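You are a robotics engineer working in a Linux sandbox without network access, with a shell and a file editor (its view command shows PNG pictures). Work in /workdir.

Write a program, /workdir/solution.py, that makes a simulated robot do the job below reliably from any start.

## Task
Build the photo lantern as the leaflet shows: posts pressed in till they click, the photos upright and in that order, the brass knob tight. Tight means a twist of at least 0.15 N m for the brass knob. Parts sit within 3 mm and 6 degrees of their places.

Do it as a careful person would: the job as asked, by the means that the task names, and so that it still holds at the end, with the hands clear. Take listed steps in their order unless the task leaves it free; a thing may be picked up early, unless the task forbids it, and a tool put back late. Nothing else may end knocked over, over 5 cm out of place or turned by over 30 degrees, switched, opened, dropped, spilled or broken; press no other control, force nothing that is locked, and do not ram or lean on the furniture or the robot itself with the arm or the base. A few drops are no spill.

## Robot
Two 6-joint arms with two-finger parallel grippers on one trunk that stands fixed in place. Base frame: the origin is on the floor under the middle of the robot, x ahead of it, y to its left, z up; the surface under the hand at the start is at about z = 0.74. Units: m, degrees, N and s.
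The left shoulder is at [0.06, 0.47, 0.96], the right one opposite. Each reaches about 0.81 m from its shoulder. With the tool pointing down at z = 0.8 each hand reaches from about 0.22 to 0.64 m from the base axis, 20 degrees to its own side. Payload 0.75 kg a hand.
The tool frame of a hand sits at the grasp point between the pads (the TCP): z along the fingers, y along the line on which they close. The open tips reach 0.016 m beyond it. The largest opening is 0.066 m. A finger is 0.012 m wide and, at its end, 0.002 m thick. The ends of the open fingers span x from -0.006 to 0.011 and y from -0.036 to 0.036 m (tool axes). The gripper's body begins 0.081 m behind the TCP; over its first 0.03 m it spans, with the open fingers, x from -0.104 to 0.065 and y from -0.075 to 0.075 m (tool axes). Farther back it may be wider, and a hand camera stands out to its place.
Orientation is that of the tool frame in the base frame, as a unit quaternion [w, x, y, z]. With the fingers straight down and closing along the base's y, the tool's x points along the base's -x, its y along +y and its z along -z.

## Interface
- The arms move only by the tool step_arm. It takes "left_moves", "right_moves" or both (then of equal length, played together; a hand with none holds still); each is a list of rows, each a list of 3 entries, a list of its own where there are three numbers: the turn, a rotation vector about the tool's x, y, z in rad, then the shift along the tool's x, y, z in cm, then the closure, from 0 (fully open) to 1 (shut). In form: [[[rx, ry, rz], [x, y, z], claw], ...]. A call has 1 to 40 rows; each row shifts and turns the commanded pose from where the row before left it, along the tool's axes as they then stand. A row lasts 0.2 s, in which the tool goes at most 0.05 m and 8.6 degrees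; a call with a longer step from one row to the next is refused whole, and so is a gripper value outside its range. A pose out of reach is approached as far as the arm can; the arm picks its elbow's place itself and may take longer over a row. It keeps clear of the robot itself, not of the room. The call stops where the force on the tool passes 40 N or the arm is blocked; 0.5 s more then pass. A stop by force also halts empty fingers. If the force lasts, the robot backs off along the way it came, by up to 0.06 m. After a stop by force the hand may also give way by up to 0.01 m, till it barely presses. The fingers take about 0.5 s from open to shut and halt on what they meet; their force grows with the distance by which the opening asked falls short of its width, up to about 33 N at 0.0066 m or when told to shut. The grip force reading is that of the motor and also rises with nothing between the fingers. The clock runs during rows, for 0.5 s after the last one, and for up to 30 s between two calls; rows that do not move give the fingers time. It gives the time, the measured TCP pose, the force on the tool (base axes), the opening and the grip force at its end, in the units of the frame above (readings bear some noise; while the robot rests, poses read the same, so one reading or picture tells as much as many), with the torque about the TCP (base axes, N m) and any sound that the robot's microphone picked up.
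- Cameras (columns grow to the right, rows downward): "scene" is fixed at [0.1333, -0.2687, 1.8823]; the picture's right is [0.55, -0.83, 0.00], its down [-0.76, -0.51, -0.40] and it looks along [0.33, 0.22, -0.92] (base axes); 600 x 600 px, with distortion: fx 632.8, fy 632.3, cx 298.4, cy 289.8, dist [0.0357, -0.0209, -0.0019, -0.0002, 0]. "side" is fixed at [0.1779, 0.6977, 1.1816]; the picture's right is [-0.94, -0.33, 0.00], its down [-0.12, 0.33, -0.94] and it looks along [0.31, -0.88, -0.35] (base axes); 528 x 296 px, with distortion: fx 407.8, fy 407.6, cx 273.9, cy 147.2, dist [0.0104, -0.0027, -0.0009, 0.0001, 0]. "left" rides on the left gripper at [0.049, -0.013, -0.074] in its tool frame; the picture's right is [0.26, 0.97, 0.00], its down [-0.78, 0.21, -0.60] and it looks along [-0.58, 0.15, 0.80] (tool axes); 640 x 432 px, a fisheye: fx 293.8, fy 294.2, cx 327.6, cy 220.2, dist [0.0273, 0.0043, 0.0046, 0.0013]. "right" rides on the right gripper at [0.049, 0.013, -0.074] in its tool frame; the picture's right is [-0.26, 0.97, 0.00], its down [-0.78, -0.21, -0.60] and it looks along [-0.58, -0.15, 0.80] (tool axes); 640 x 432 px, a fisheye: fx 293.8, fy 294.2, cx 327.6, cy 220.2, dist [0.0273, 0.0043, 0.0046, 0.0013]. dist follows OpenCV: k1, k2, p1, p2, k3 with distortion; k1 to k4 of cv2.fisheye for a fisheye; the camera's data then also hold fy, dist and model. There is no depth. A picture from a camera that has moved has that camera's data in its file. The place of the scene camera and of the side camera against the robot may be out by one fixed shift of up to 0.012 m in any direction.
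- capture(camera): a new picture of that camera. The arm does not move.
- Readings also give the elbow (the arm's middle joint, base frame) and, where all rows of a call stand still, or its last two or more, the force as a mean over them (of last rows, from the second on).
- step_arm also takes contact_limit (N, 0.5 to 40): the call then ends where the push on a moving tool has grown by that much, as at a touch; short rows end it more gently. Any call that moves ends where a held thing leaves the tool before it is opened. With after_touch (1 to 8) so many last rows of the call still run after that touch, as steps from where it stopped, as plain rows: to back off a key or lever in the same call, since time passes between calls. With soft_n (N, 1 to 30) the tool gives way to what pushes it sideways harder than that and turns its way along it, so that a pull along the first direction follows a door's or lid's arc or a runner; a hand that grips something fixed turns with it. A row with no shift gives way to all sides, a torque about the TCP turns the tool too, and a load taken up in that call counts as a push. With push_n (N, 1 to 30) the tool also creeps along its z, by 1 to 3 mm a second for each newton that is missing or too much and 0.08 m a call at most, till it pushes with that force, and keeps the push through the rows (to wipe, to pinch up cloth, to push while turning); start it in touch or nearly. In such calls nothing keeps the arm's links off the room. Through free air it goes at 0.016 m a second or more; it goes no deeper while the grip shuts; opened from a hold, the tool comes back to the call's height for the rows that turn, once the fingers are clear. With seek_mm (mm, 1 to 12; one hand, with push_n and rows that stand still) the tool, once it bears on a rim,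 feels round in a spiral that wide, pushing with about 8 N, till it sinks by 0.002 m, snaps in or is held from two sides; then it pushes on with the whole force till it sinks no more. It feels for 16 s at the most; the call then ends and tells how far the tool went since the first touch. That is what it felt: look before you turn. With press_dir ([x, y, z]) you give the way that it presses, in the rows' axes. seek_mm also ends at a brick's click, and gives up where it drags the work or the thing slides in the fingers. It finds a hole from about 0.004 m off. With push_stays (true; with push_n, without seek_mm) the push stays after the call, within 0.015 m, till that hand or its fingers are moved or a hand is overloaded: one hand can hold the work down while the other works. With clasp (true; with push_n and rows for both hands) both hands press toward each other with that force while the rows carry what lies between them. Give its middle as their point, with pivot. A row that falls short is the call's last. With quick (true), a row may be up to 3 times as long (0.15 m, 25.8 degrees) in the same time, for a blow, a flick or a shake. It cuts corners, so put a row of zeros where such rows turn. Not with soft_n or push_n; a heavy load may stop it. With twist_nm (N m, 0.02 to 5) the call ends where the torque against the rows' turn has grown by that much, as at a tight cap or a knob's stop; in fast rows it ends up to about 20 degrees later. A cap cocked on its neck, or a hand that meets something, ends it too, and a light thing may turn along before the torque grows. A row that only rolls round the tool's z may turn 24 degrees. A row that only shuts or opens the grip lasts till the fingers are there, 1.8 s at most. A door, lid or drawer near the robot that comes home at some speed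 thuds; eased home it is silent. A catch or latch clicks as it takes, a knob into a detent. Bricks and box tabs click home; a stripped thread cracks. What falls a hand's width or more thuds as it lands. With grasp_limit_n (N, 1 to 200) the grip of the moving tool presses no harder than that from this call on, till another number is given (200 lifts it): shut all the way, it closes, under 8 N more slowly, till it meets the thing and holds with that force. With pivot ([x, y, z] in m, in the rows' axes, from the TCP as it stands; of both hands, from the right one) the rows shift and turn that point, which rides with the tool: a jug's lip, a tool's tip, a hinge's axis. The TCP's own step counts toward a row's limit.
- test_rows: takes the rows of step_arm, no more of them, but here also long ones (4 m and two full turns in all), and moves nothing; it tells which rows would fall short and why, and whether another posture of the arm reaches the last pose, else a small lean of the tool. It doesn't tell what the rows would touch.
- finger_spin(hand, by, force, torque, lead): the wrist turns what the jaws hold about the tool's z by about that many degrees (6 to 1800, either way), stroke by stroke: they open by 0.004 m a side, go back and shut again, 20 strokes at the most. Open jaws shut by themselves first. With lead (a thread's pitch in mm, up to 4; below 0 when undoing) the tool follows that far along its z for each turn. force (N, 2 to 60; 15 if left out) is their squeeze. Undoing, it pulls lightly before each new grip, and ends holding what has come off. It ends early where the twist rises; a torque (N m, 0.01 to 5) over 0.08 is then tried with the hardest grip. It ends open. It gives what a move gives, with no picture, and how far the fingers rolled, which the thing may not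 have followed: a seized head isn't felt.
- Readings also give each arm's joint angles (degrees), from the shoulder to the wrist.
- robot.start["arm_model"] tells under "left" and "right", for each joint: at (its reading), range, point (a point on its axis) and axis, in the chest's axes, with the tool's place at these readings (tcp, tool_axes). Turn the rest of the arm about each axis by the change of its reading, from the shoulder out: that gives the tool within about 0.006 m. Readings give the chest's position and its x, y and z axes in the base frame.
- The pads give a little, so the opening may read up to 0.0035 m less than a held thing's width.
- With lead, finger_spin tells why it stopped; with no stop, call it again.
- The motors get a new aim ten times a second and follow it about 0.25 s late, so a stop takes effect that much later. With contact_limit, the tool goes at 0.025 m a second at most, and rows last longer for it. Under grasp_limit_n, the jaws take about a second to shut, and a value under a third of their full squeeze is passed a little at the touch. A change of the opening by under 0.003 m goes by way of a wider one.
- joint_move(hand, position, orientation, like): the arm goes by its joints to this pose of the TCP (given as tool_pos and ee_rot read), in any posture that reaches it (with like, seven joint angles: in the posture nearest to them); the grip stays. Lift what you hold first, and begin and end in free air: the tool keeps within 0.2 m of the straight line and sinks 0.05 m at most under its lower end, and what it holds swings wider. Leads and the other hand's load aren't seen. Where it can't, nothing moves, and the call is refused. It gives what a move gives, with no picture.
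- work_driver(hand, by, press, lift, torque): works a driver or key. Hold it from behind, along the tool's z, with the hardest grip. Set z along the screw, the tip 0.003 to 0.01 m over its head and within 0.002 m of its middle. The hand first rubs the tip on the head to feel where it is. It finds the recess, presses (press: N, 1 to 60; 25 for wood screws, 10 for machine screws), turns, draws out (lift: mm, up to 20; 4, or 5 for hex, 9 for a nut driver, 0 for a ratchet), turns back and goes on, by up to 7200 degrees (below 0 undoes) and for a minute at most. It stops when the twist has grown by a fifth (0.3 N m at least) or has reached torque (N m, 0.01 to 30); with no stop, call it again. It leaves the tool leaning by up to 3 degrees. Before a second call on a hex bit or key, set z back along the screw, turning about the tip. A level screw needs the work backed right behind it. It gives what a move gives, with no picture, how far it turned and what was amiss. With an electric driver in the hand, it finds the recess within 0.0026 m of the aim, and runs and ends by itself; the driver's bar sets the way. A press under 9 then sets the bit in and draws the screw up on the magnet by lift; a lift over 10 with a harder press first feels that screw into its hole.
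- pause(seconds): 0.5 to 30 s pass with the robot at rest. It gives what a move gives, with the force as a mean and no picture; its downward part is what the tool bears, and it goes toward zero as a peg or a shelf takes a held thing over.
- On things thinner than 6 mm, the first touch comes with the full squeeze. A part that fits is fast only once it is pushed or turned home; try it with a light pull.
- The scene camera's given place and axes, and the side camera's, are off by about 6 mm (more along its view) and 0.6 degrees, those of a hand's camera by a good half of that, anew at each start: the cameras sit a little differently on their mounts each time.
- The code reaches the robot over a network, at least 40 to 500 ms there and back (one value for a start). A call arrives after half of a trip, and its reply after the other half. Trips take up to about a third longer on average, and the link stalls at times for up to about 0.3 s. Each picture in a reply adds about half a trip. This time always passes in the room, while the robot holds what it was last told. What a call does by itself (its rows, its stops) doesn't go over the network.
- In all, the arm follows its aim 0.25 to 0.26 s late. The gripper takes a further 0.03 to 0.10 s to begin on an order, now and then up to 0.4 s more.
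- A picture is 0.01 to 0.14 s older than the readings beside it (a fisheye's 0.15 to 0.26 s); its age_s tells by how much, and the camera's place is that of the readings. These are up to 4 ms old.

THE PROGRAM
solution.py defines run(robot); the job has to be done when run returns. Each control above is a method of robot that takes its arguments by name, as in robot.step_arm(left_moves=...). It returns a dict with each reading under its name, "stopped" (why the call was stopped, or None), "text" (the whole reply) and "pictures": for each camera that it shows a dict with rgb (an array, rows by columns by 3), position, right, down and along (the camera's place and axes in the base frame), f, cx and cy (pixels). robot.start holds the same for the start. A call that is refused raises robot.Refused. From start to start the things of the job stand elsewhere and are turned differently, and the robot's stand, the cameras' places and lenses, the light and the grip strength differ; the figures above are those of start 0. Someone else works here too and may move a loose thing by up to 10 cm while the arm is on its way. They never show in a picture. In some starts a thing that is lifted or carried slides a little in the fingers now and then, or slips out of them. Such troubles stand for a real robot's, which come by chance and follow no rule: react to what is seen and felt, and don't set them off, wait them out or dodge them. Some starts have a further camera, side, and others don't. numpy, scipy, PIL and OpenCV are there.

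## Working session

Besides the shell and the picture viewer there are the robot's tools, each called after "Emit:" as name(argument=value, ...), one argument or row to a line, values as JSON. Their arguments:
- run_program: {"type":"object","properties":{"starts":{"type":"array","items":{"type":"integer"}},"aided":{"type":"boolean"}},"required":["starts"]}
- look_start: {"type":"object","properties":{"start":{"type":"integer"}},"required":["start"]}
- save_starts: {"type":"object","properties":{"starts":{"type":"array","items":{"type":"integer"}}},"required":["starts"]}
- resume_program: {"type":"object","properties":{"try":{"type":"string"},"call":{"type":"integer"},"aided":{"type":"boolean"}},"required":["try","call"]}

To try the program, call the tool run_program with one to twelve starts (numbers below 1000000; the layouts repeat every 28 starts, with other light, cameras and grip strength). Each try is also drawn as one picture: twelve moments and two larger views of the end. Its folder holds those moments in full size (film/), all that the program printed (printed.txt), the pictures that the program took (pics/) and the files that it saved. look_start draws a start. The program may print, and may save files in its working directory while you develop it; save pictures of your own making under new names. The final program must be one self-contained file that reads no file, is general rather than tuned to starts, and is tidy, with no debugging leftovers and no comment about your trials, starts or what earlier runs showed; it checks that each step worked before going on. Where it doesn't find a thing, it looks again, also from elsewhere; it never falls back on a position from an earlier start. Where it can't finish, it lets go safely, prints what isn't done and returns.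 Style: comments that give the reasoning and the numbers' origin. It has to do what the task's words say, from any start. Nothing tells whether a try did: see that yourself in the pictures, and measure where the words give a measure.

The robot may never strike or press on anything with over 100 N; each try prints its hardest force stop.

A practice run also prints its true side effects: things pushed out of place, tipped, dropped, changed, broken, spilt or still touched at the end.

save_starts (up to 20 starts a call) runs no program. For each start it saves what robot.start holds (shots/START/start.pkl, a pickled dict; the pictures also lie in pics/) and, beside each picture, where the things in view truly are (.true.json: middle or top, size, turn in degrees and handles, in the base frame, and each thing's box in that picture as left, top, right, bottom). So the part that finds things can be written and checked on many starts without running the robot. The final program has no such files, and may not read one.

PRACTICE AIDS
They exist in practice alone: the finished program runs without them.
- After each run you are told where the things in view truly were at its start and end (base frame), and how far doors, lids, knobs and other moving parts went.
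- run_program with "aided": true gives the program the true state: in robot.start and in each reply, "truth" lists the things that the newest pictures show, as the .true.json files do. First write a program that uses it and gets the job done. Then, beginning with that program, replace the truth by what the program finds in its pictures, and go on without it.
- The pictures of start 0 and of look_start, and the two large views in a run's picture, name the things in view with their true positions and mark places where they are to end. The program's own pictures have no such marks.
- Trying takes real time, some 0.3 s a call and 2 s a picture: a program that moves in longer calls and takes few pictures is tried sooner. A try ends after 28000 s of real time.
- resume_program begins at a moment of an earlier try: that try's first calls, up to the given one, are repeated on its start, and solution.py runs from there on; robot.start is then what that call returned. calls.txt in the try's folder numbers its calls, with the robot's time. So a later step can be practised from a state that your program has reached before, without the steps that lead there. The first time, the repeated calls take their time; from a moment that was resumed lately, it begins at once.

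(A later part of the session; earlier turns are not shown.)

Emit:
run_program(
  starts=[210,212,214,215,216,217,218,219,220,222],
)

```text
start 210: the program ran to its end; ended at 1790 s after 800 calls; force stops 0; side effects: none; picture: runs/038_start210/film.png
truly, at the start (base frame, m): weighted lantern base middle [0.372, 0.059, 0.764], turned -160.0 degrees; flameless votive middle [0.631, -0.308, 0.777], turned -70.0 degrees; spring photo middle [0.492, 0.215, 0.799], turned -90.0 degrees; summer photo middle [0.607, 0.34, 0.799], turned -90.0 degrees; autumn photo middle [0.492, 0.34, 0.799], turned -90.0 degrees; winter photo middle [0.607, 0.215, 0.799], turned -90.0 degrees; roof deck middle [0.404, 0.31, 0.78], turned -13.0 degrees; pitched roof middle [0.343, -0.189, 0.766], turned -164.0 degrees; roof cowl middle [0.466, -0.208, 0.755], turned -104.0 degrees; grooved post middle [0.605, -0.06, 0.812], turned -90.0 degrees; grooved post middle [0.605, -0.12, 0.812], turned -90.0 degrees; grooved post middle [0.605, -0.18, 0.812], turned -90.0 degrees; grooved post middle [0.605, -0.24, 0.812], turned -90.0 degrees; brass knob middle [0.468, -0.06, 0.759], turned 111.0 degrees; lantern project board middle [0.47, 0.065, 0.751], turned -90.0 degrees
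truly, at the end (base frame, m): weighted lantern base middle [0.357, -0.043, 0.764], turned 165.0 degrees; spring photo middle [0.368, 0.0, 0.829], turned -15.0 degrees; summer photo middle [0.313, -0.032, 0.829], turned -105.0 degrees; autumn photo middle [0.345, -0.087, 0.829], turned -15.0 degrees; winter photo middle [0.4, -0.055, 0.829], turned -105.0 degrees; roof deck middle [0.357, -0.043, 0.912], turned -16.0 degrees; pitched roof middle [0.357, -0.043, 0.908], turned -16.0 degrees; roof cowl middle [0.356, -0.043, 0.931], turned -62.0 degrees; grooved post middle [0.412, -0.011, 0.828], turned -15.0 degrees; grooved post middle [0.325, 0.012, 0.828], turned -15.0 degrees; grooved post middle [0.388, -0.098, 0.828], turned -16.0 degrees; grooved post middle [0.301, -0.075, 0.828], turned -16.0 degrees; brass knob middle [0.357, -0.043, 0.947], turned -171.0 degrees; yellow baby t-shirt middle [0.553, -0.828, 0.765], its own corners (two of the hem, then the upper outer ends) [[0.509, -0.807, 0.746], [0.541, -0.811, 0.747], [0.491, -0.798, 0.748], [0.584, -0.882, 0.746]], the middle of its top edge [0.561, -0.759, 0.747], 28% lying open; linen basket middle [0.545, -0.82, 0.757], turned -90.0 degrees
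fit the knob: stopped in row 17 (right hand): the held thing left the tool; the commanded pose is now the measured one
The lantern is built.

start 212: the program ran to its end; ended at 1471 s after 730 calls; force stops 0; side effects: none; picture: runs/038_start212/film.png
truly, at the start (base frame, m): weighted lantern base middle [0.409, -0.101, 0.764], turned 75.0 degrees; flameless votive middle [0.416, -0.304, 0.782], turned -133.0 degrees; spring photo middle [0.442, 0.065, 0.799], turned -90.0 degrees; summer photo middle [0.557, 0.19, 0.799], turned -90.0 degrees; autumn photo middle [0.442, 0.19, 0.799], turned -90.0 degrees; winter photo middle [0.557, 0.065, 0.799], turned -90.0 degrees; roof deck middle [0.345, 0.149, 0.78], turned 40.0 degrees; pitched roof middle [0.308, -0.394, 0.766], turned 105.0 degrees; roof cowl middle [0.278, -0.169, 0.755], turned -13.0 degrees; grooved post middle [0.555, -0.21, 0.812], turned -90.0 degrees; grooved post middle [0.555, -0.27, 0.812], turned -90.0 degrees; grooved post middle [0.555, -0.33, 0.812], turned -90.0 degrees; grooved post middle [0.555, -0.39, 0.812], turned -90.0 degrees; brass knob middle [0.414, -0.389, 0.759], turned 150.0 degrees; lantern project board middle [0.42, -0.085, 0.751], turned -90.0 degrees; lantern leaflet middle [0.723, -0.062, 0.873], turned -89.0 degrees
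truly, at the end (base frame, m): weighted lantern base middle [0.314, -0.01, 0.764], turned 83.0 degrees; flameless votive middle [0.314, -0.01, 0.807], turned -80.0 degrees; spring photo middle [0.359, -0.016, 0.829], turned -97.0 degrees; summer photo middle [0.319, 0.034, 0.829], turned -7.0 degrees; autumn photo middle [0.269, -0.005, 0.829], turned -97.0 degrees; winter photo middle [0.309, -0.055, 0.829], turned -7.0 degrees; roof deck middle [0.314, -0.01, 0.912], turned -8.0 degrees; pitched roof middle [0.314, -0.01, 0.908], turned 172.0 degrees; roof cowl middle [0.314, -0.01, 0.931], turned 47.0 degrees; grooved post middle [0.364, 0.029, 0.828], turned -7.0 degrees; grooved post middle [0.274, 0.04, 0.828], turned -7.0 degrees; grooved post middle [0.353, -0.06, 0.828], turned -7.0 degrees; grooved post middle [0.264, -0.05, 0.828], turned -7.0 degrees; brass knob middle [0.314, -0.01, 0.947], turned -58.0 degrees; yellow baby t-shirt middle [0.503, -0.978, 0.765], its own corners (two of the hem, then the upper outer ends) [[0.459, -0.957, 0.746], [0.491, -0.961, 0.747], [0.441, -0.948, 0.748], [0.534, -1.032, 0.746]], the middle of its top edge [0.511, -0.909, 0.747], 28% lying open; linen basket middle [0.495, -0.97, 0.757], turned -90.0 degrees
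fit the knob: stopped in row 20 (right hand): the held thing left the tool; the commanded pose is now the measured one
The lantern is built.

start 214: the program ran to its end; ended at 1365 s after 728 calls; force stops 0; side effects: none; picture: runs/038_start214/film.png
truly, at the start (base frame, m): weighted lantern base middle [0.407, -0.028, 0.764], turned 137.0 degrees; flameless votive middle [0.624, 0.021, 0.782], turned 150.0 degrees; spring photo middle [0.492, 0.115, 0.799], turned -90.0 degrees; summer photo middle [0.607, 0.24, 0.799], turned -90.0 degrees; autumn photo middle [0.492, 0.24, 0.799], turned -90.0 degrees; winter photo middle [0.607, 0.115, 0.799], turned -90.0 degrees; roof deck middle [0.359, 0.133, 0.78], turned 88.0 degrees; pitched roof middle [0.359, -0.293, 0.766], turned 92.0 degrees; roof cowl middle [0.712, -0.364, 0.746], turned -52.0 degrees; grooved post middle [0.605, -0.16, 0.812], turned -90.0 degrees; grooved post middle [0.605, -0.22, 0.812], turned -90.0 degrees; grooved post middle [0.605, -0.28, 0.812], turned -90.0 degrees; grooved post middle [0.605, -0.34, 0.812], turned -90.0 degrees; brass knob middle [0.476, -0.359, 0.759], turned 38.0 degrees; lantern project board middle [0.47, -0.035, 0.751], turned -90.0 degrees; yellow baby t-shirt middle [0.553, -0.928, 0.765], its own corners (two of the hem, then the upper outer ends) [[0.509, -0.907, 0.746], [0.541, -0.911, 0.747], [0.491, -0.898, 0.748], [0.584, -0.982, 0.746]], the middle of its top edge [0.561, -0.859, 0.747], 28% lying open
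truly, at the end (base frame, m): weighted lantern base middle [0.366, -0.034, 0.764], turned 166.0 degrees; flameless votive middle [0.367, -0.033, 0.807], turned -118.0 degrees; spring photo middle [0.377, 0.01, 0.829], turned -13.0 degrees; summer photo middle [0.323, -0.023, 0.829], turned -104.0 degrees; autumn photo middle [0.355, -0.077, 0.829], turned -13.0 degrees; winter photo middle [0.41, -0.044, 0.829], turned -103.0 degrees; roof deck middle [0.366, -0.033, 0.912], turned 75.0 degrees; pitched roof middle [0.366, -0.033, 0.908], turned 75.0 degrees; roof cowl middle [0.366, -0.034, 0.931], turned 3.0 degrees; grooved post middle [0.42, 0.0, 0.828], turned -15.0 degrees; grooved post middle [0.333, 0.021, 0.828], turned -14.0 degrees; grooved post middle [0.399, -0.088, 0.828], turned -15.0 degrees; grooved post middle [0.312, -0.067, 0.828], turned -15.0 degrees; brass knob middle [0.366, -0.033, 0.947], turned -115.0 degrees; yellow baby t-shirt middle [0.553, -0.928, 0.765], its own corners (two of the hem, then the upper outer ends) [[0.509, -0.907, 0.746], [0.541, -0.911, 0.747], [0.491, -0.898, 0.748], [0.584, -0.982, 0.746]], the middle of its top edge [0.561, -0.859, 0.747], 28% lying open; linen basket middle [0.545, -0.92, 0.757], turned -90.0 degrees
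The lantern is built.

start 215: the program ran to its end; ended at 1674 s after 744 calls; force stops 0; side effects: none; picture: runs/038_start215/film.png
truly, at the start (base frame, m): weighted lantern base middle [0.51, 0.0, 0.764], turned -14.0 degrees; flameless votive middle [0.326, -0.264, 0.782], turned -102.0 degrees; spring photo middle [0.443, 0.169, 0.799], turned -91.0 degrees; summer photo middle [0.56, 0.292, 0.799], turned -91.0 degrees; autumn photo middle [0.445, 0.294, 0.799], turned -91.0 degrees; winter photo middle [0.558, 0.167, 0.799], turned -91.0 degrees; roof deck middle [0.339, 0.14, 0.78], turned -62.0 degrees; pitched roof middle [0.441, -0.357, 0.763], turned 3.0 degrees; roof cowl middle [0.276, -0.03, 0.755], turned 104.0 degrees; grooved post middle [0.552, -0.108, 0.812], turned -91.0 degrees; grooved post middle [0.551, -0.168, 0.812], turned -91.0 degrees; grooved post middle [0.55, -0.228, 0.812], turned -91.0 degrees; grooved post middle [0.549, -0.288, 0.812], turned -91.0 degrees; brass knob middle [0.268, -0.113, 0.759], turned 134.0 degrees; lantern project board middle [0.418, 0.019, 0.751], turned -91.0 degrees; lantern leaflet middle [0.721, 0.02, 0.873], turned -88.0 degrees
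truly, at the end (base frame, m): weighted lantern base middle [0.315, -0.036, 0.764], turned -15.0 degrees; flameless votive middle [0.314, -0.035, 0.807], turned -57.0 degrees; spring photo middle [0.359, -0.048, 0.829], turned -105.0 degrees; autumn photo middle [0.272, -0.024, 0.829], turned -105.0 degrees; winter photo middle [0.303, -0.08, 0.829], turned -15.0 degrees; roof deck middle [0.315, -0.036, 0.912], turned -106.0 degrees; pitched roof middle [0.315, -0.035, 0.908], turned 74.0 degrees; roof cowl middle [0.315, -0.035, 0.931], turned 177.0 degrees; grooved post middle [0.37, -0.004, 0.828], turned -15.0 degrees; grooved post middle [0.283, 0.02, 0.828], turned -16.0 degrees; grooved post middle [0.347, -0.091, 0.828], turned -16.0 degrees; grooved post middle [0.26, -0.067, 0.828], turned -16.0 degrees; brass knob middle [0.315, -0.036, 0.947], turned 118.0 degrees; yellow baby t-shirt middle [0.503, -0.878, 0.765], its own corners (two of the hem, then the upper outer ends) [[0.459, -0.857, 0.746], [0.491, -0.861, 0.747], [0.441, -0.848, 0.748], [0.534, -0.932, 0.746]], the middle of its top edge [0.511, -0.809, 0.747], 28% lying open; linen basket middle [0.495, -0.87, 0.757], turned -90.0 degrees
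The lantern is built.

start 216: the program ran to its end; ended at 1403 s after 698 calls; force stops 0; side effects: none; picture: runs/038_start216/film.png
truly, at the start (base frame, m): weighted lantern base middle [0.383, -0.056, 0.764], turned -64.0 degrees; flameless votive middle [0.539, -0.386, 0.782], turned -40.0 degrees; spring photo middle [0.492, 0.065, 0.799], turned -90.0 degrees; summer photo middle [0.607, 0.19, 0.799], turned -90.0 degrees; autumn photo middle [0.492, 0.19, 0.799], turned -90.0 degrees; winter photo middle [0.607, 0.065, 0.799], turned -90.0 degrees; roof deck middle [0.403, 0.163, 0.78], turned -19.0 degrees; pitched roof middle [0.361, -0.226, 0.766], turned -92.0 degrees; roof cowl middle [0.464, -0.281, 0.755], turned -7.0 degrees; grooved post middle [0.605, -0.21, 0.812], turned -90.0 degrees; grooved post middle [0.605, -0.27, 0.812], turned -90.0 degrees; grooved post middle [0.605, -0.33, 0.812], turned -90.0 degrees; grooved post middle [0.605, -0.39, 0.812], turned -90.0 degrees; brass knob middle [0.304, -0.34, 0.759], turned 155.0 degrees; lantern project board middle [0.47, -0.085, 0.751], turned -90.0 degrees
truly, at the end (base frame, m): weighted lantern base middle [0.376, -0.026, 0.764], turned -86.0 degrees; flameless votive middle [0.377, -0.025, 0.807], turned 39.0 degrees; spring photo middle [0.421, -0.023, 0.829], turned -85.0 degrees; summer photo middle [0.373, 0.019, 0.829], turned 5.0 degrees; autumn photo middle [0.331, -0.029, 0.829], turned -85.0 degrees; winter photo middle [0.379, -0.071, 0.829], turned 5.0 degrees; roof deck middle [0.376, -0.026, 0.912], turned -86.0 degrees; pitched roof middle [0.376, -0.026, 0.908], turned 4.0 degrees; roof cowl middle [0.376, -0.026, 0.931], turned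 53.0 degrees; grooved post middle [0.417, 0.023, 0.828], turned 4.0 degrees; grooved post middle [0.327, 0.016, 0.828], turned 4.0 degrees; grooved post middle [0.424, -0.067, 0.828], turned 4.0 degrees; grooved post middle [0.334, -0.074, 0.828], turned 4.0 degrees; brass knob middle [0.376, -0.026, 0.947], turned -152.0 degrees
The lantern is built.

start 217: the program ran to its end; ended at 2232 s after 1029 calls; force stops 0; side effects: none; picture: runs/038_start217/film.png
truly, at the start (base frame, m): weighted lantern base middle [0.54, -0.016, 0.764], turned -173.0 degrees; flameless votive middle [0.362, -0.168, 0.782], turned -105.0 degrees; spring photo middle [0.487, 0.117, 0.799], turned -91.0 degrees; summer photo middle [0.604, 0.241, 0.799], turned -91.0 degrees; autumn photo middle [0.489, 0.242, 0.799], turned -91.0 degrees; winter photo middle [0.602, 0.116, 0.799], turned -91.0 degrees; roof deck middle [0.377, 0.287, 0.78], turned -50.0 degrees; pitched roof middle [0.34, 0.029, 0.766], turned 31.0 degrees; roof cowl middle [0.33, -0.273, 0.755], turned -151.0 degrees; grooved post middle [0.596, -0.159, 0.812], turned -91.0 degrees; grooved post middle [0.596, -0.219, 0.812], turned -91.0 degrees; grooved post middle [0.595, -0.279, 0.812], turned -91.0 degrees; grooved post middle [0.594, -0.339, 0.812], turned -91.0 degrees; brass knob middle [0.426, -0.1, 0.759], turned -120.0 degrees; lantern project board middle [0.463, -0.033, 0.751], turned -91.0 degrees; yellow baby t-shirt middle [0.553, -0.928, 0.765], its own corners (two of the hem, then the upper outer ends) [[0.509, -0.907, 0.746], [0.541, -0.911, 0.747], [0.491, -0.898, 0.748], [0.584, -0.982, 0.746]], the middle of its top edge [0.561, -0.859, 0.747], 28% lying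 open
truly, at the end (base frame, m): weighted lantern base middle [0.357, -0.028, 0.764], turned 169.0 degrees; flameless votive middle [0.357, -0.027, 0.807], turned -57.0 degrees; spring photo middle [0.401, -0.036, 0.829], turned -101.0 degrees; summer photo middle [0.365, 0.016, 0.829], turned -10.0 degrees; autumn photo middle [0.313, -0.02, 0.829], turned -101.0 degrees; winter photo middle [0.348, -0.072, 0.829], turned -11.0 degrees; roof deck middle [0.356, -0.028, 0.912], turned -102.0 degrees; pitched roof middle [0.357, -0.028, 0.908], turned -13.0 degrees; roof cowl middle [0.356, -0.027, 0.931], turned 179.0 degrees; grooved post middle [0.409, 0.008, 0.828], turned -11.0 degrees; grooved post middle [0.321, 0.025, 0.828], turned -11.0 degrees; grooved post middle [0.392, -0.08, 0.828], turned -11.0 degrees; grooved post middle [0.304, -0.064, 0.828], turned -11.0 degrees; brass knob middle [0.356, -0.028, 0.947], turned 124.0 degrees; yellow baby t-shirt middle [0.553, -0.928, 0.765], its own corners (two of the hem, then the upper outer ends) [[0.509, -0.907, 0.746], [0.541, -0.911, 0.747], [0.491, -0.898, 0.748], [0.584, -0.982, 0.746]], the middle of its top edge [0.561, -0.859, 0.747], 28% lying open; linen basket middle [0.545, -0.92, 0.757], turned -90.0 degrees
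The lantern is built.

start 218: the program ran to its end; ended at 1508 s after 667 calls; force stops 0; side effects: none; picture: runs/038_start218/film.png
truly, at the start (base frame, m): weighted lantern base middle [0.56, -0.042, 0.764], turned -52.0 degrees; flameless votive middle [0.539, 0.156, 0.782], turned -104.0 degrees; spring photo middle [0.492, 0.115, 0.799], turned -90.0 degrees; summer photo middle [0.607, 0.24, 0.799], turned -90.0 degrees; autumn photo middle [0.492, 0.24, 0.799], turned -90.0 degrees; winter photo middle [0.607, 0.115, 0.799], turned -90.0 degrees; roof deck middle [0.399, 0.253, 0.78], turned -103.0 degrees; pitched roof middle [0.335, -0.111, 0.766], turned -91.0 degrees; roof cowl middle [0.638, -0.434, 0.746], turned 65.0 degrees; grooved post middle [0.605, -0.16, 0.812], turned -90.0 degrees; grooved post middle [0.605, -0.22, 0.812], turned -90.0 degrees; grooved post middle [0.605, -0.28, 0.812], turned -90.0 degrees; grooved post middle [0.605, -0.34, 0.812], turned -90.0 degrees; brass knob middle [0.442, -0.193, 0.759], turned 79.0 degrees; lantern project board middle [0.47, -0.035, 0.751], turned -90.0 degrees
truly, at the end (base frame, m): weighted lantern base middle [0.361, -0.011, 0.764], turned -97.0 degrees; spring photo middle [0.406, -0.017, 0.829], turned -97.0 degrees; summer photo middle [0.367, 0.033, 0.829], turned -7.0 degrees; autumn photo middle [0.317, -0.006, 0.829], turned -97.0 degrees; winter photo middle [0.355, -0.056, 0.829], turned -7.0 degrees; roof deck middle [0.361, -0.011, 0.912], turned 172.0 degrees; pitched roof middle [0.361, -0.01, 0.908], turned 171.0 degrees; roof cowl middle [0.361, -0.011, 0.931], turned 143.0 degrees; grooved post middle [0.411, 0.028, 0.828], turned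 -8.0 degrees; grooved post middle [0.322, 0.039, 0.828], turned -8.0 degrees; grooved post middle [0.4, -0.061, 0.828], turned -7.0 degrees; grooved post middle [0.311, -0.05, 0.828], turned -8.0 degrees; brass knob middle [0.361, -0.011, 0.947], turned -89.0 degrees; yellow baby t-shirt middle [0.553, -0.928, 0.765], its own corners (two of the hem, then the upper outer ends) [[0.509, -0.907, 0.746], [0.541, -0.911, 0.747], [0.491, -0.898, 0.748], [0.584, -0.982, 0.746]], the middle of its top edge [0.561, -0.859, 0.747], 28% lying open; linen basket middle [0.545, -0.92, 0.757], turned -90.0 degrees
The lantern is built.

start 219: the program ran to its end; ended at 1694 s after 776 calls; force stops 0; side effects: none; picture: runs/038_start219/film.png
truly, at the start (base frame, m): weighted lantern base middle [0.341, 0.081, 0.764], turned -9.0 degrees; flameless votive middle [0.324, -0.078, 0.782], turned 164.0 degrees; spring photo middle [0.442, 0.165, 0.799], turned -90.0 degrees; summer photo middle [0.557, 0.29, 0.799], turned -90.0 degrees; autumn photo middle [0.442, 0.29, 0.799], turned -90.0 degrees; winter photo middle [0.557, 0.165, 0.799], turned -90.0 degrees; roof deck middle [0.321, 0.243, 0.78], turned 14.0 degrees; pitched roof middle [0.458, -0.312, 0.766], turned 175.0 degrees; roof cowl middle [0.361, -0.311, 0.755], turned 4.0 degrees; grooved post middle [0.555, -0.11, 0.812], turned -90.0 degrees; grooved post middle [0.555, -0.17, 0.812], turned -90.0 degrees; grooved post middle [0.555, -0.23, 0.812], turned -90.0 degrees; grooved post middle [0.555, -0.29, 0.812], turned -90.0 degrees; brass knob middle [0.671, -0.229, 0.75], turned -165.0 degrees; yellow baby t-shirt middle [0.504, -0.878, 0.765], its own corners (two of the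 hem, then the upper outer ends) [[0.459, -0.857, 0.746], [0.491, -0.861, 0.747], [0.442, -0.848, 0.748], [0.534, -0.932, 0.746]], the middle of its top edge [0.511, -0.809, 0.747], 28% lying open; linen basket middle [0.495, -0.87, 0.757], turned -90.0 degrees
truly, at the end (base frame, m): weighted lantern base middle [0.328, 0.017, 0.764], turned -12.0 degrees; flameless votive middle [0.329, 0.018, 0.807], turned -133.0 degrees; spring photo middle [0.373, 0.007, 0.829], turned -101.0 degrees; summer photo middle [0.338, 0.06, 0.829], turned -12.0 degrees; autumn photo middle [0.284, 0.025, 0.829], turned -102.0 degrees; winter photo middle [0.319, -0.028, 0.829], turned -12.0 degrees; roof deck middle [0.328, 0.017, 0.912], turned -13.0 degrees; pitched roof middle [0.328, 0.016, 0.908], turned -103.0 degrees; roof cowl middle [0.328, 0.016, 0.931], turned 108.0 degrees; grooved post middle [0.381, 0.052, 0.828], turned -12.0 degrees; grooved post middle [0.293, 0.07, 0.828], turned -12.0 degrees; grooved post middle [0.363, -0.036, 0.828], turned -12.0 degrees; grooved post middle [0.275, -0.018, 0.828], turned -12.0 degrees; brass knob middle [0.328, 0.017, 0.947], turned 31.0 degrees; yellow baby t-shirt middle [0.504, -0.878, 0.765], its own corners (two of the hem, then the upper outer ends) [[0.459, -0.857, 0.746], [0.491, -0.861, 0.747], [0.442, -0.848, 0.748], [0.534, -0.932, 0.746]], the middle of its top edge [0.511, -0.809, 0.747], 28% lying open; linen basket middle [0.495, -0.87, 0.757], turned -90.0 degrees
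The lantern is built.

start 220: the program ran to its end; ended at 1731 s after 742 calls; force stops 0; side effects: none; picture: runs/038_start220/film.png
truly, at the start (base frame, m): weighted lantern base middle [0.36, 0.091, 0.764], turned 71.0 degrees; flameless votive middle [0.518, -0.329, 0.773], turned -76.0 degrees; spring photo middle [0.492, 0.215, 0.799], turned -90.0 degrees; summer photo middle [0.607, 0.34, 0.799], turned -90.0 degrees; autumn photo middle [0.492, 0.34, 0.799], turned -90.0 degrees; winter photo middle [0.607, 0.215, 0.799], turned -90.0 degrees; roof deck middle [0.391, 0.376, 0.78], turned 50.0 degrees; pitched roof middle [0.362, -0.091, 0.766], turned -81.0 degrees; roof cowl middle [0.732, -0.273, 0.746], turned 21.0 degrees; grooved post middle [0.605, -0.06, 0.812], turned -90.0 degrees; grooved post middle [0.605, -0.12, 0.812], turned -90.0 degrees; grooved post middle [0.605, -0.18, 0.812], turned -90.0 degrees; grooved post middle [0.605, -0.24, 0.812], turned -90.0 degrees; brass knob middle [0.473, -0.148, 0.759], turned -118.0 degrees; yellow baby t-shirt middle [0.553, -0.828, 0.765], its own corners (two of the hem, then the upper outer ends) [[0.509, -0.807, 0.746], [0.541, -0.811, 0.747], [0.491, -0.798, 0.748], [0.584, -0.882, 0.746]], the middle of its top edge [0.561, -0.759, 0.747], 28% lying open; linen basket middle [0.545, -0.82, 0.757], turned -90.0 degrees
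truly, at the end (base frame, m): weighted lantern base middle [0.372, -0.021, 0.764], turned 76.0 degrees; flameless votive middle [0.372, -0.021, 0.807], turned -19.0 degrees; spring photo middle [0.383, 0.023, 0.829], turned -14.0 degrees; summer photo middle [0.329, -0.011, 0.829], turned -104.0 degrees; autumn photo middle [0.361, -0.066, 0.829], turned -14.0 degrees; winter photo middle [0.416, -0.033, 0.829], turned -104.0 degrees; roof deck middle [0.372, -0.021, 0.912], turned -15.0 degrees; pitched roof middle [0.372, -0.021, 0.908], turned -15.0 degrees; roof cowl middle [0.372, -0.021, 0.931], turned 71.0 degrees; grooved post middle [0.426, 0.012, 0.828], turned -15.0 degrees; grooved post middle [0.339, 0.033, 0.828], turned -14.0 degrees; grooved post middle [0.405, -0.076, 0.828], turned -15.0 degrees; grooved post middle [0.317, -0.054, 0.828], turned -14.0 degrees; brass knob middle [0.372, -0.021, 0.947], turned 0.0 degrees; yellow baby t-shirt middle [0.553, -0.828, 0.765], its own corners (two of the hem, then the upper outer ends) [[0.509, -0.807, 0.746], [0.541, -0.811, 0.747], [0.491, -0.798, 0.748], [0.584, -0.882, 0.746]], the middle of its top edge [0.561, -0.759, 0.747], 28% lying open; linen basket middle [0.545, -0.82, 0.757], turned -90.0 degrees
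The lantern is built.

start 222: the program ran to its end; ended at 1539 s after 710 calls; force stops 0; side effects: none; picture: runs/038_start222/film.png
truly, at the start (base frame, m): weighted lantern base middle [0.416, -0.012, 0.764], turned -88.0 degrees; flameless votive middle [0.302, 0.072, 0.782], turned -180.0 degrees; spring photo middle [0.442, 0.165, 0.799], turned -90.0 degrees; summer photo middle [0.557, 0.29, 0.799], turned -90.0 degrees; autumn photo middle [0.442, 0.29, 0.799], turned -90.0 degrees; winter photo middle [0.557, 0.165, 0.799], turned -90.0 degrees; roof deck middle [0.343, 0.308, 0.78], turned 52.0 degrees; pitched roof middle [0.425, -0.158, 0.766], turned -119.0 degrees; roof cowl middle [0.351, -0.301, 0.755], turned 41.0 degrees; grooved post middle [0.555, -0.11, 0.812], turned -90.0 degrees; grooved post middle [0.555, -0.17, 0.812], turned -90.0 degrees; grooved post middle [0.555, -0.23, 0.812], turned -90.0 degrees; grooved post middle [0.555, -0.29, 0.812], turned -90.0 degrees; brass knob middle [0.669, -0.251, 0.75], turned 99.0 degrees; lantern project board middle [0.42, 0.015, 0.751], turned -90.0 degrees; lantern leaflet middle [0.713, 0.12, 0.873], turned -90.0 degrees
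truly, at the end (base frame, m): weighted lantern base middle [0.321, -0.033, 0.764], turned -106.0 degrees; flameless votive middle [0.322, -0.033, 0.807], turned -180.0 degrees; spring photo middle [0.365, -0.045, 0.829], turned -105.0 degrees; summer photo middle [0.333, 0.011, 0.829], turned -15.0 degrees; autumn photo middle [0.278, -0.021, 0.829], turned -105.0 degrees; winter photo middle [0.309, -0.076, 0.829], turned -15.0 degrees; roof deck middle [0.321, -0.033, 0.912], turned -17.0 degrees; pitched roof middle [0.322, -0.032, 0.908], turned -17.0 degrees; roof cowl middle [0.321, -0.033, 0.931], turned 82.0 degrees; grooved post middle [0.377, -0.001, 0.828], turned -16.0 degrees; grooved post middle [0.29, 0.023, 0.828], turned -16.0 degrees; grooved post middle [0.352, -0.088, 0.828], turned -16.0 degrees; grooved post middle [0.266, -0.064, 0.828], turned -16.0 degrees; brass knob middle [0.321, -0.033, 0.947], turned 96.0 degrees; yellow baby t-shirt middle [0.504, -0.878, 0.765], its own corners (two of the hem, then the upper outer ends) [[0.459, -0.857, 0.746], [0.491, -0.861, 0.747], [0.442, -0.848, 0.748], [0.534, -0.932, 0.746]], the middle of its top edge [0.511, -0.809, 0.747], 28% lying open; linen basket middle [0.495, -0.87, 0.757], turned -90.0 degrees
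The lantern is built.
```

```bash
cd /workdir; md5sum solution.py; ls runs/038_start217; ls runs/038_start217/pics | tail -3; python3 - <<'E'
import glob,cv2,numpy as np
for s in (210,212,214,215,216,217,218,219,220,222):
    L=[l.split() for l in open(f'runs/038_start{s}/calls.txt') if l[0].isdigit()]
    caps=[int(l[0]) for l in L if l[3]=='capture']+[len(L)]
    print(s,'calls between the last pictures:',np.diff(caps)[-20:].tolist())
rows=[]
for s,a,b in ((210,.27,.50),(218,.30,.55),(215,.52,.78)):
    P=sorted(glob.glob(f'runs/038_start{s}/pics/*.png'),key=lambda f:int(f.split('/')[-1].split('_')[0]))
    idx=np.linspace(a*len(P),b*len(P),10).astype(int);ims=[]
    for i in idx:
        im=cv2.resize(cv2.imread(P[i]),(320,216));cv2.putText(im,f'{s} {P[i].split("/")[-1][:-4]}',(3,16),0,.55,(0,255,255),2);ims.append(im)
    rows+=[np.hstack(ims[:5]),np.hstack(ims[5:])]
cv2.imwrite('tmp/check_a.png',np.vstack(rows))
E
```

```text
73a37f170d147e8dd8a38600caa59f82  solution.py
calls.txt
film
film.png
pics
printed.txt
solution.py
968_right.png
998_right.json
998_right.png
210 calls between the last pictures: [3, 9, 3, 3, 8, 3, 3, 8, 3, 3, 3, 4, 11, 8, 9, 11, 11, 8, 9, 16]
212 calls between the last pictures: [3, 4, 5, 4, 4, 10, 3, 3, 3, 3, 8, 11, 9, 9, 8, 8, 11, 32, 31, 31]
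214 calls between the last pictures: [7, 4, 3, 16, 5, 3, 4, 11, 4, 4, 11, 13, 3, 13, 10, 9, 9, 8, 8, 20]
215 calls between the last pictures: [3, 4, 6, 3, 8, 3, 3, 7, 3, 4, 7, 10, 3, 9, 9, 9, 8, 8, 8, 20]
216 calls between the last pictures: [5, 4, 3, 10, 8, 5, 3, 3, 4, 4, 3, 5, 23, 4, 12, 10, 9, 9, 9, 33]
217 calls between the last pictures: [4, 11, 19, 4, 9, 9, 9, 9, 9, 9, 32, 29, 30, 32, 30, 34, 30, 33, 28, 31]
218 calls between the last pictures: [5, 4, 3, 11, 5, 3, 3, 5, 3, 4, 5, 19, 3, 10, 9, 9, 9, 9, 9, 17]
219 calls between the last pictures: [4, 3, 7, 3, 8, 3, 3, 6, 3, 3, 7, 24, 3, 10, 9, 12, 9, 8, 9, 24]
220 calls between the last pictures: [4, 4, 13, 5, 3, 4, 11, 3, 5, 4, 19, 3, 13, 9, 9, 9, 9, 9, 33, 33]
222 calls between the last pictures: [3, 5, 5, 3, 10, 3, 4, 6, 4, 3, 9, 12, 4, 9, 8, 8, 8, 8, 8, 19]
```

View /workdir/tmp/check_a.png

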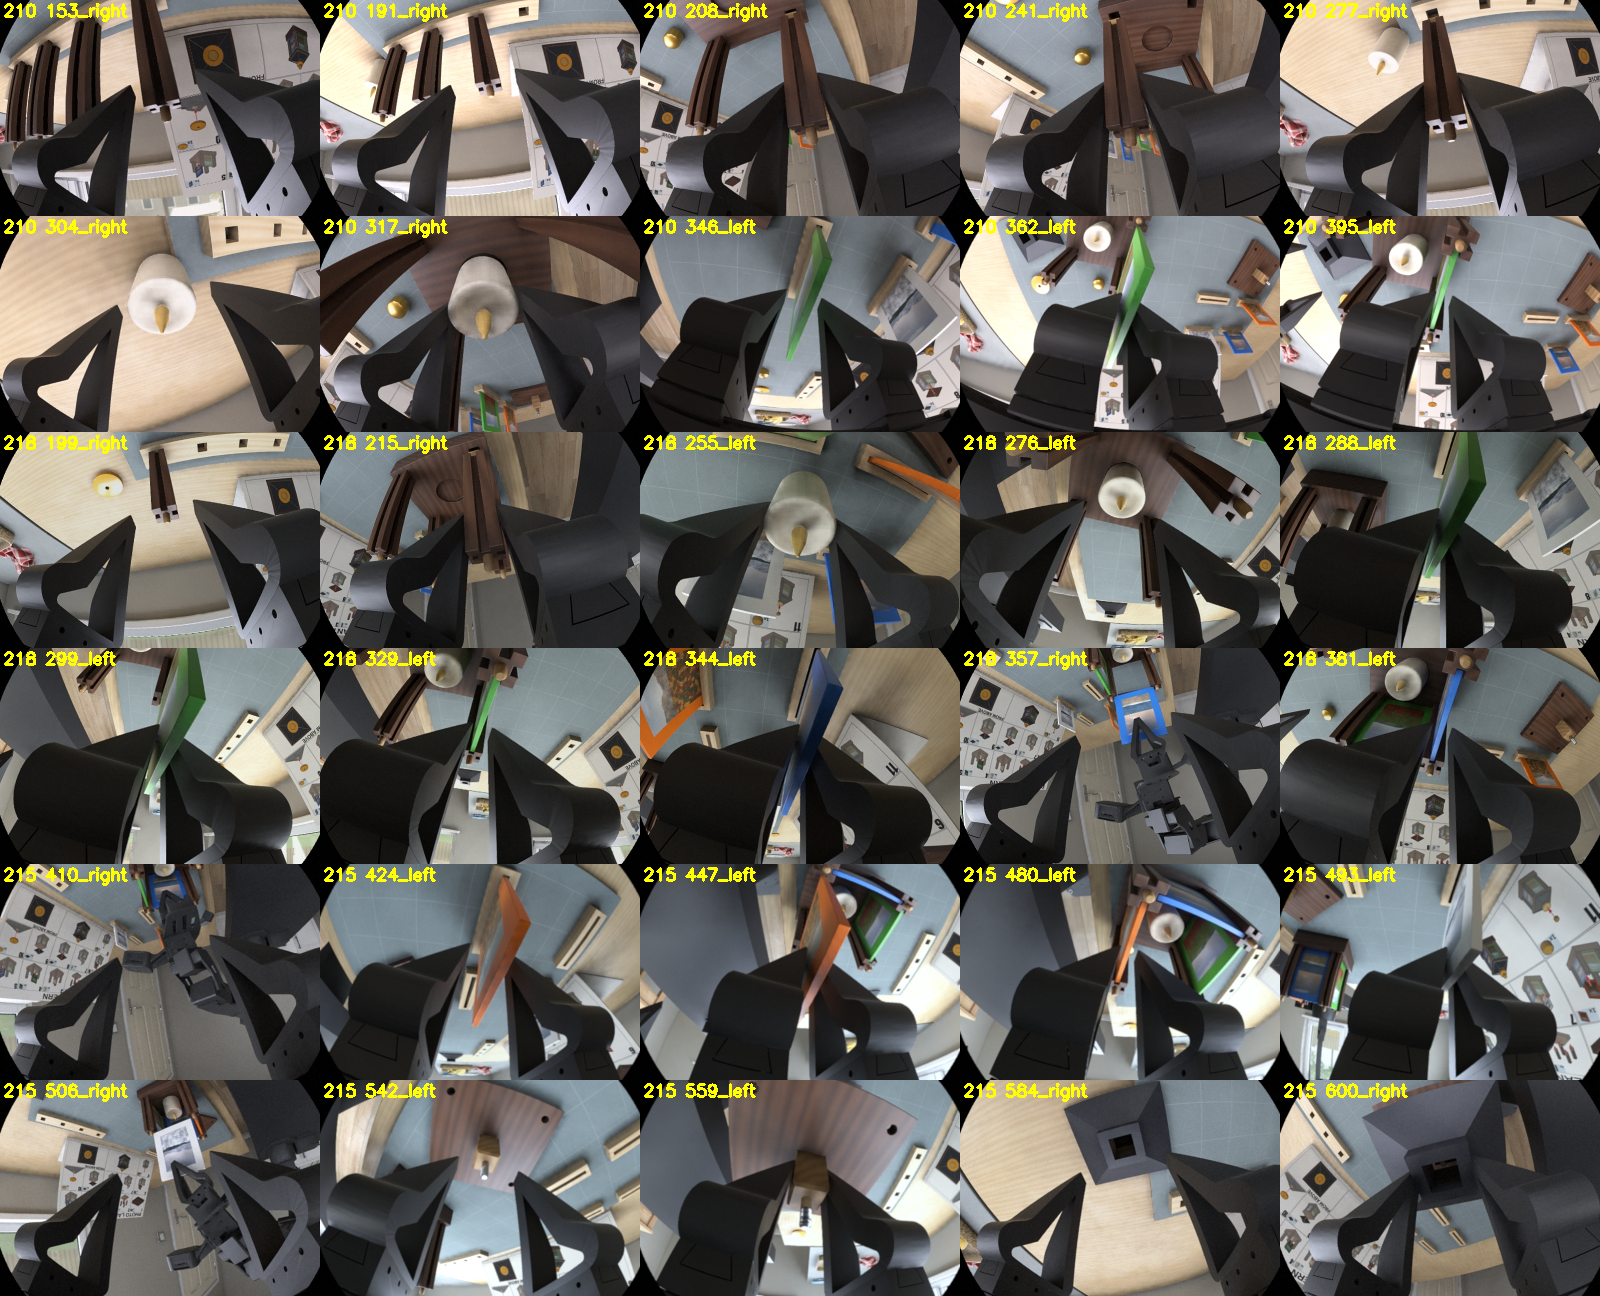

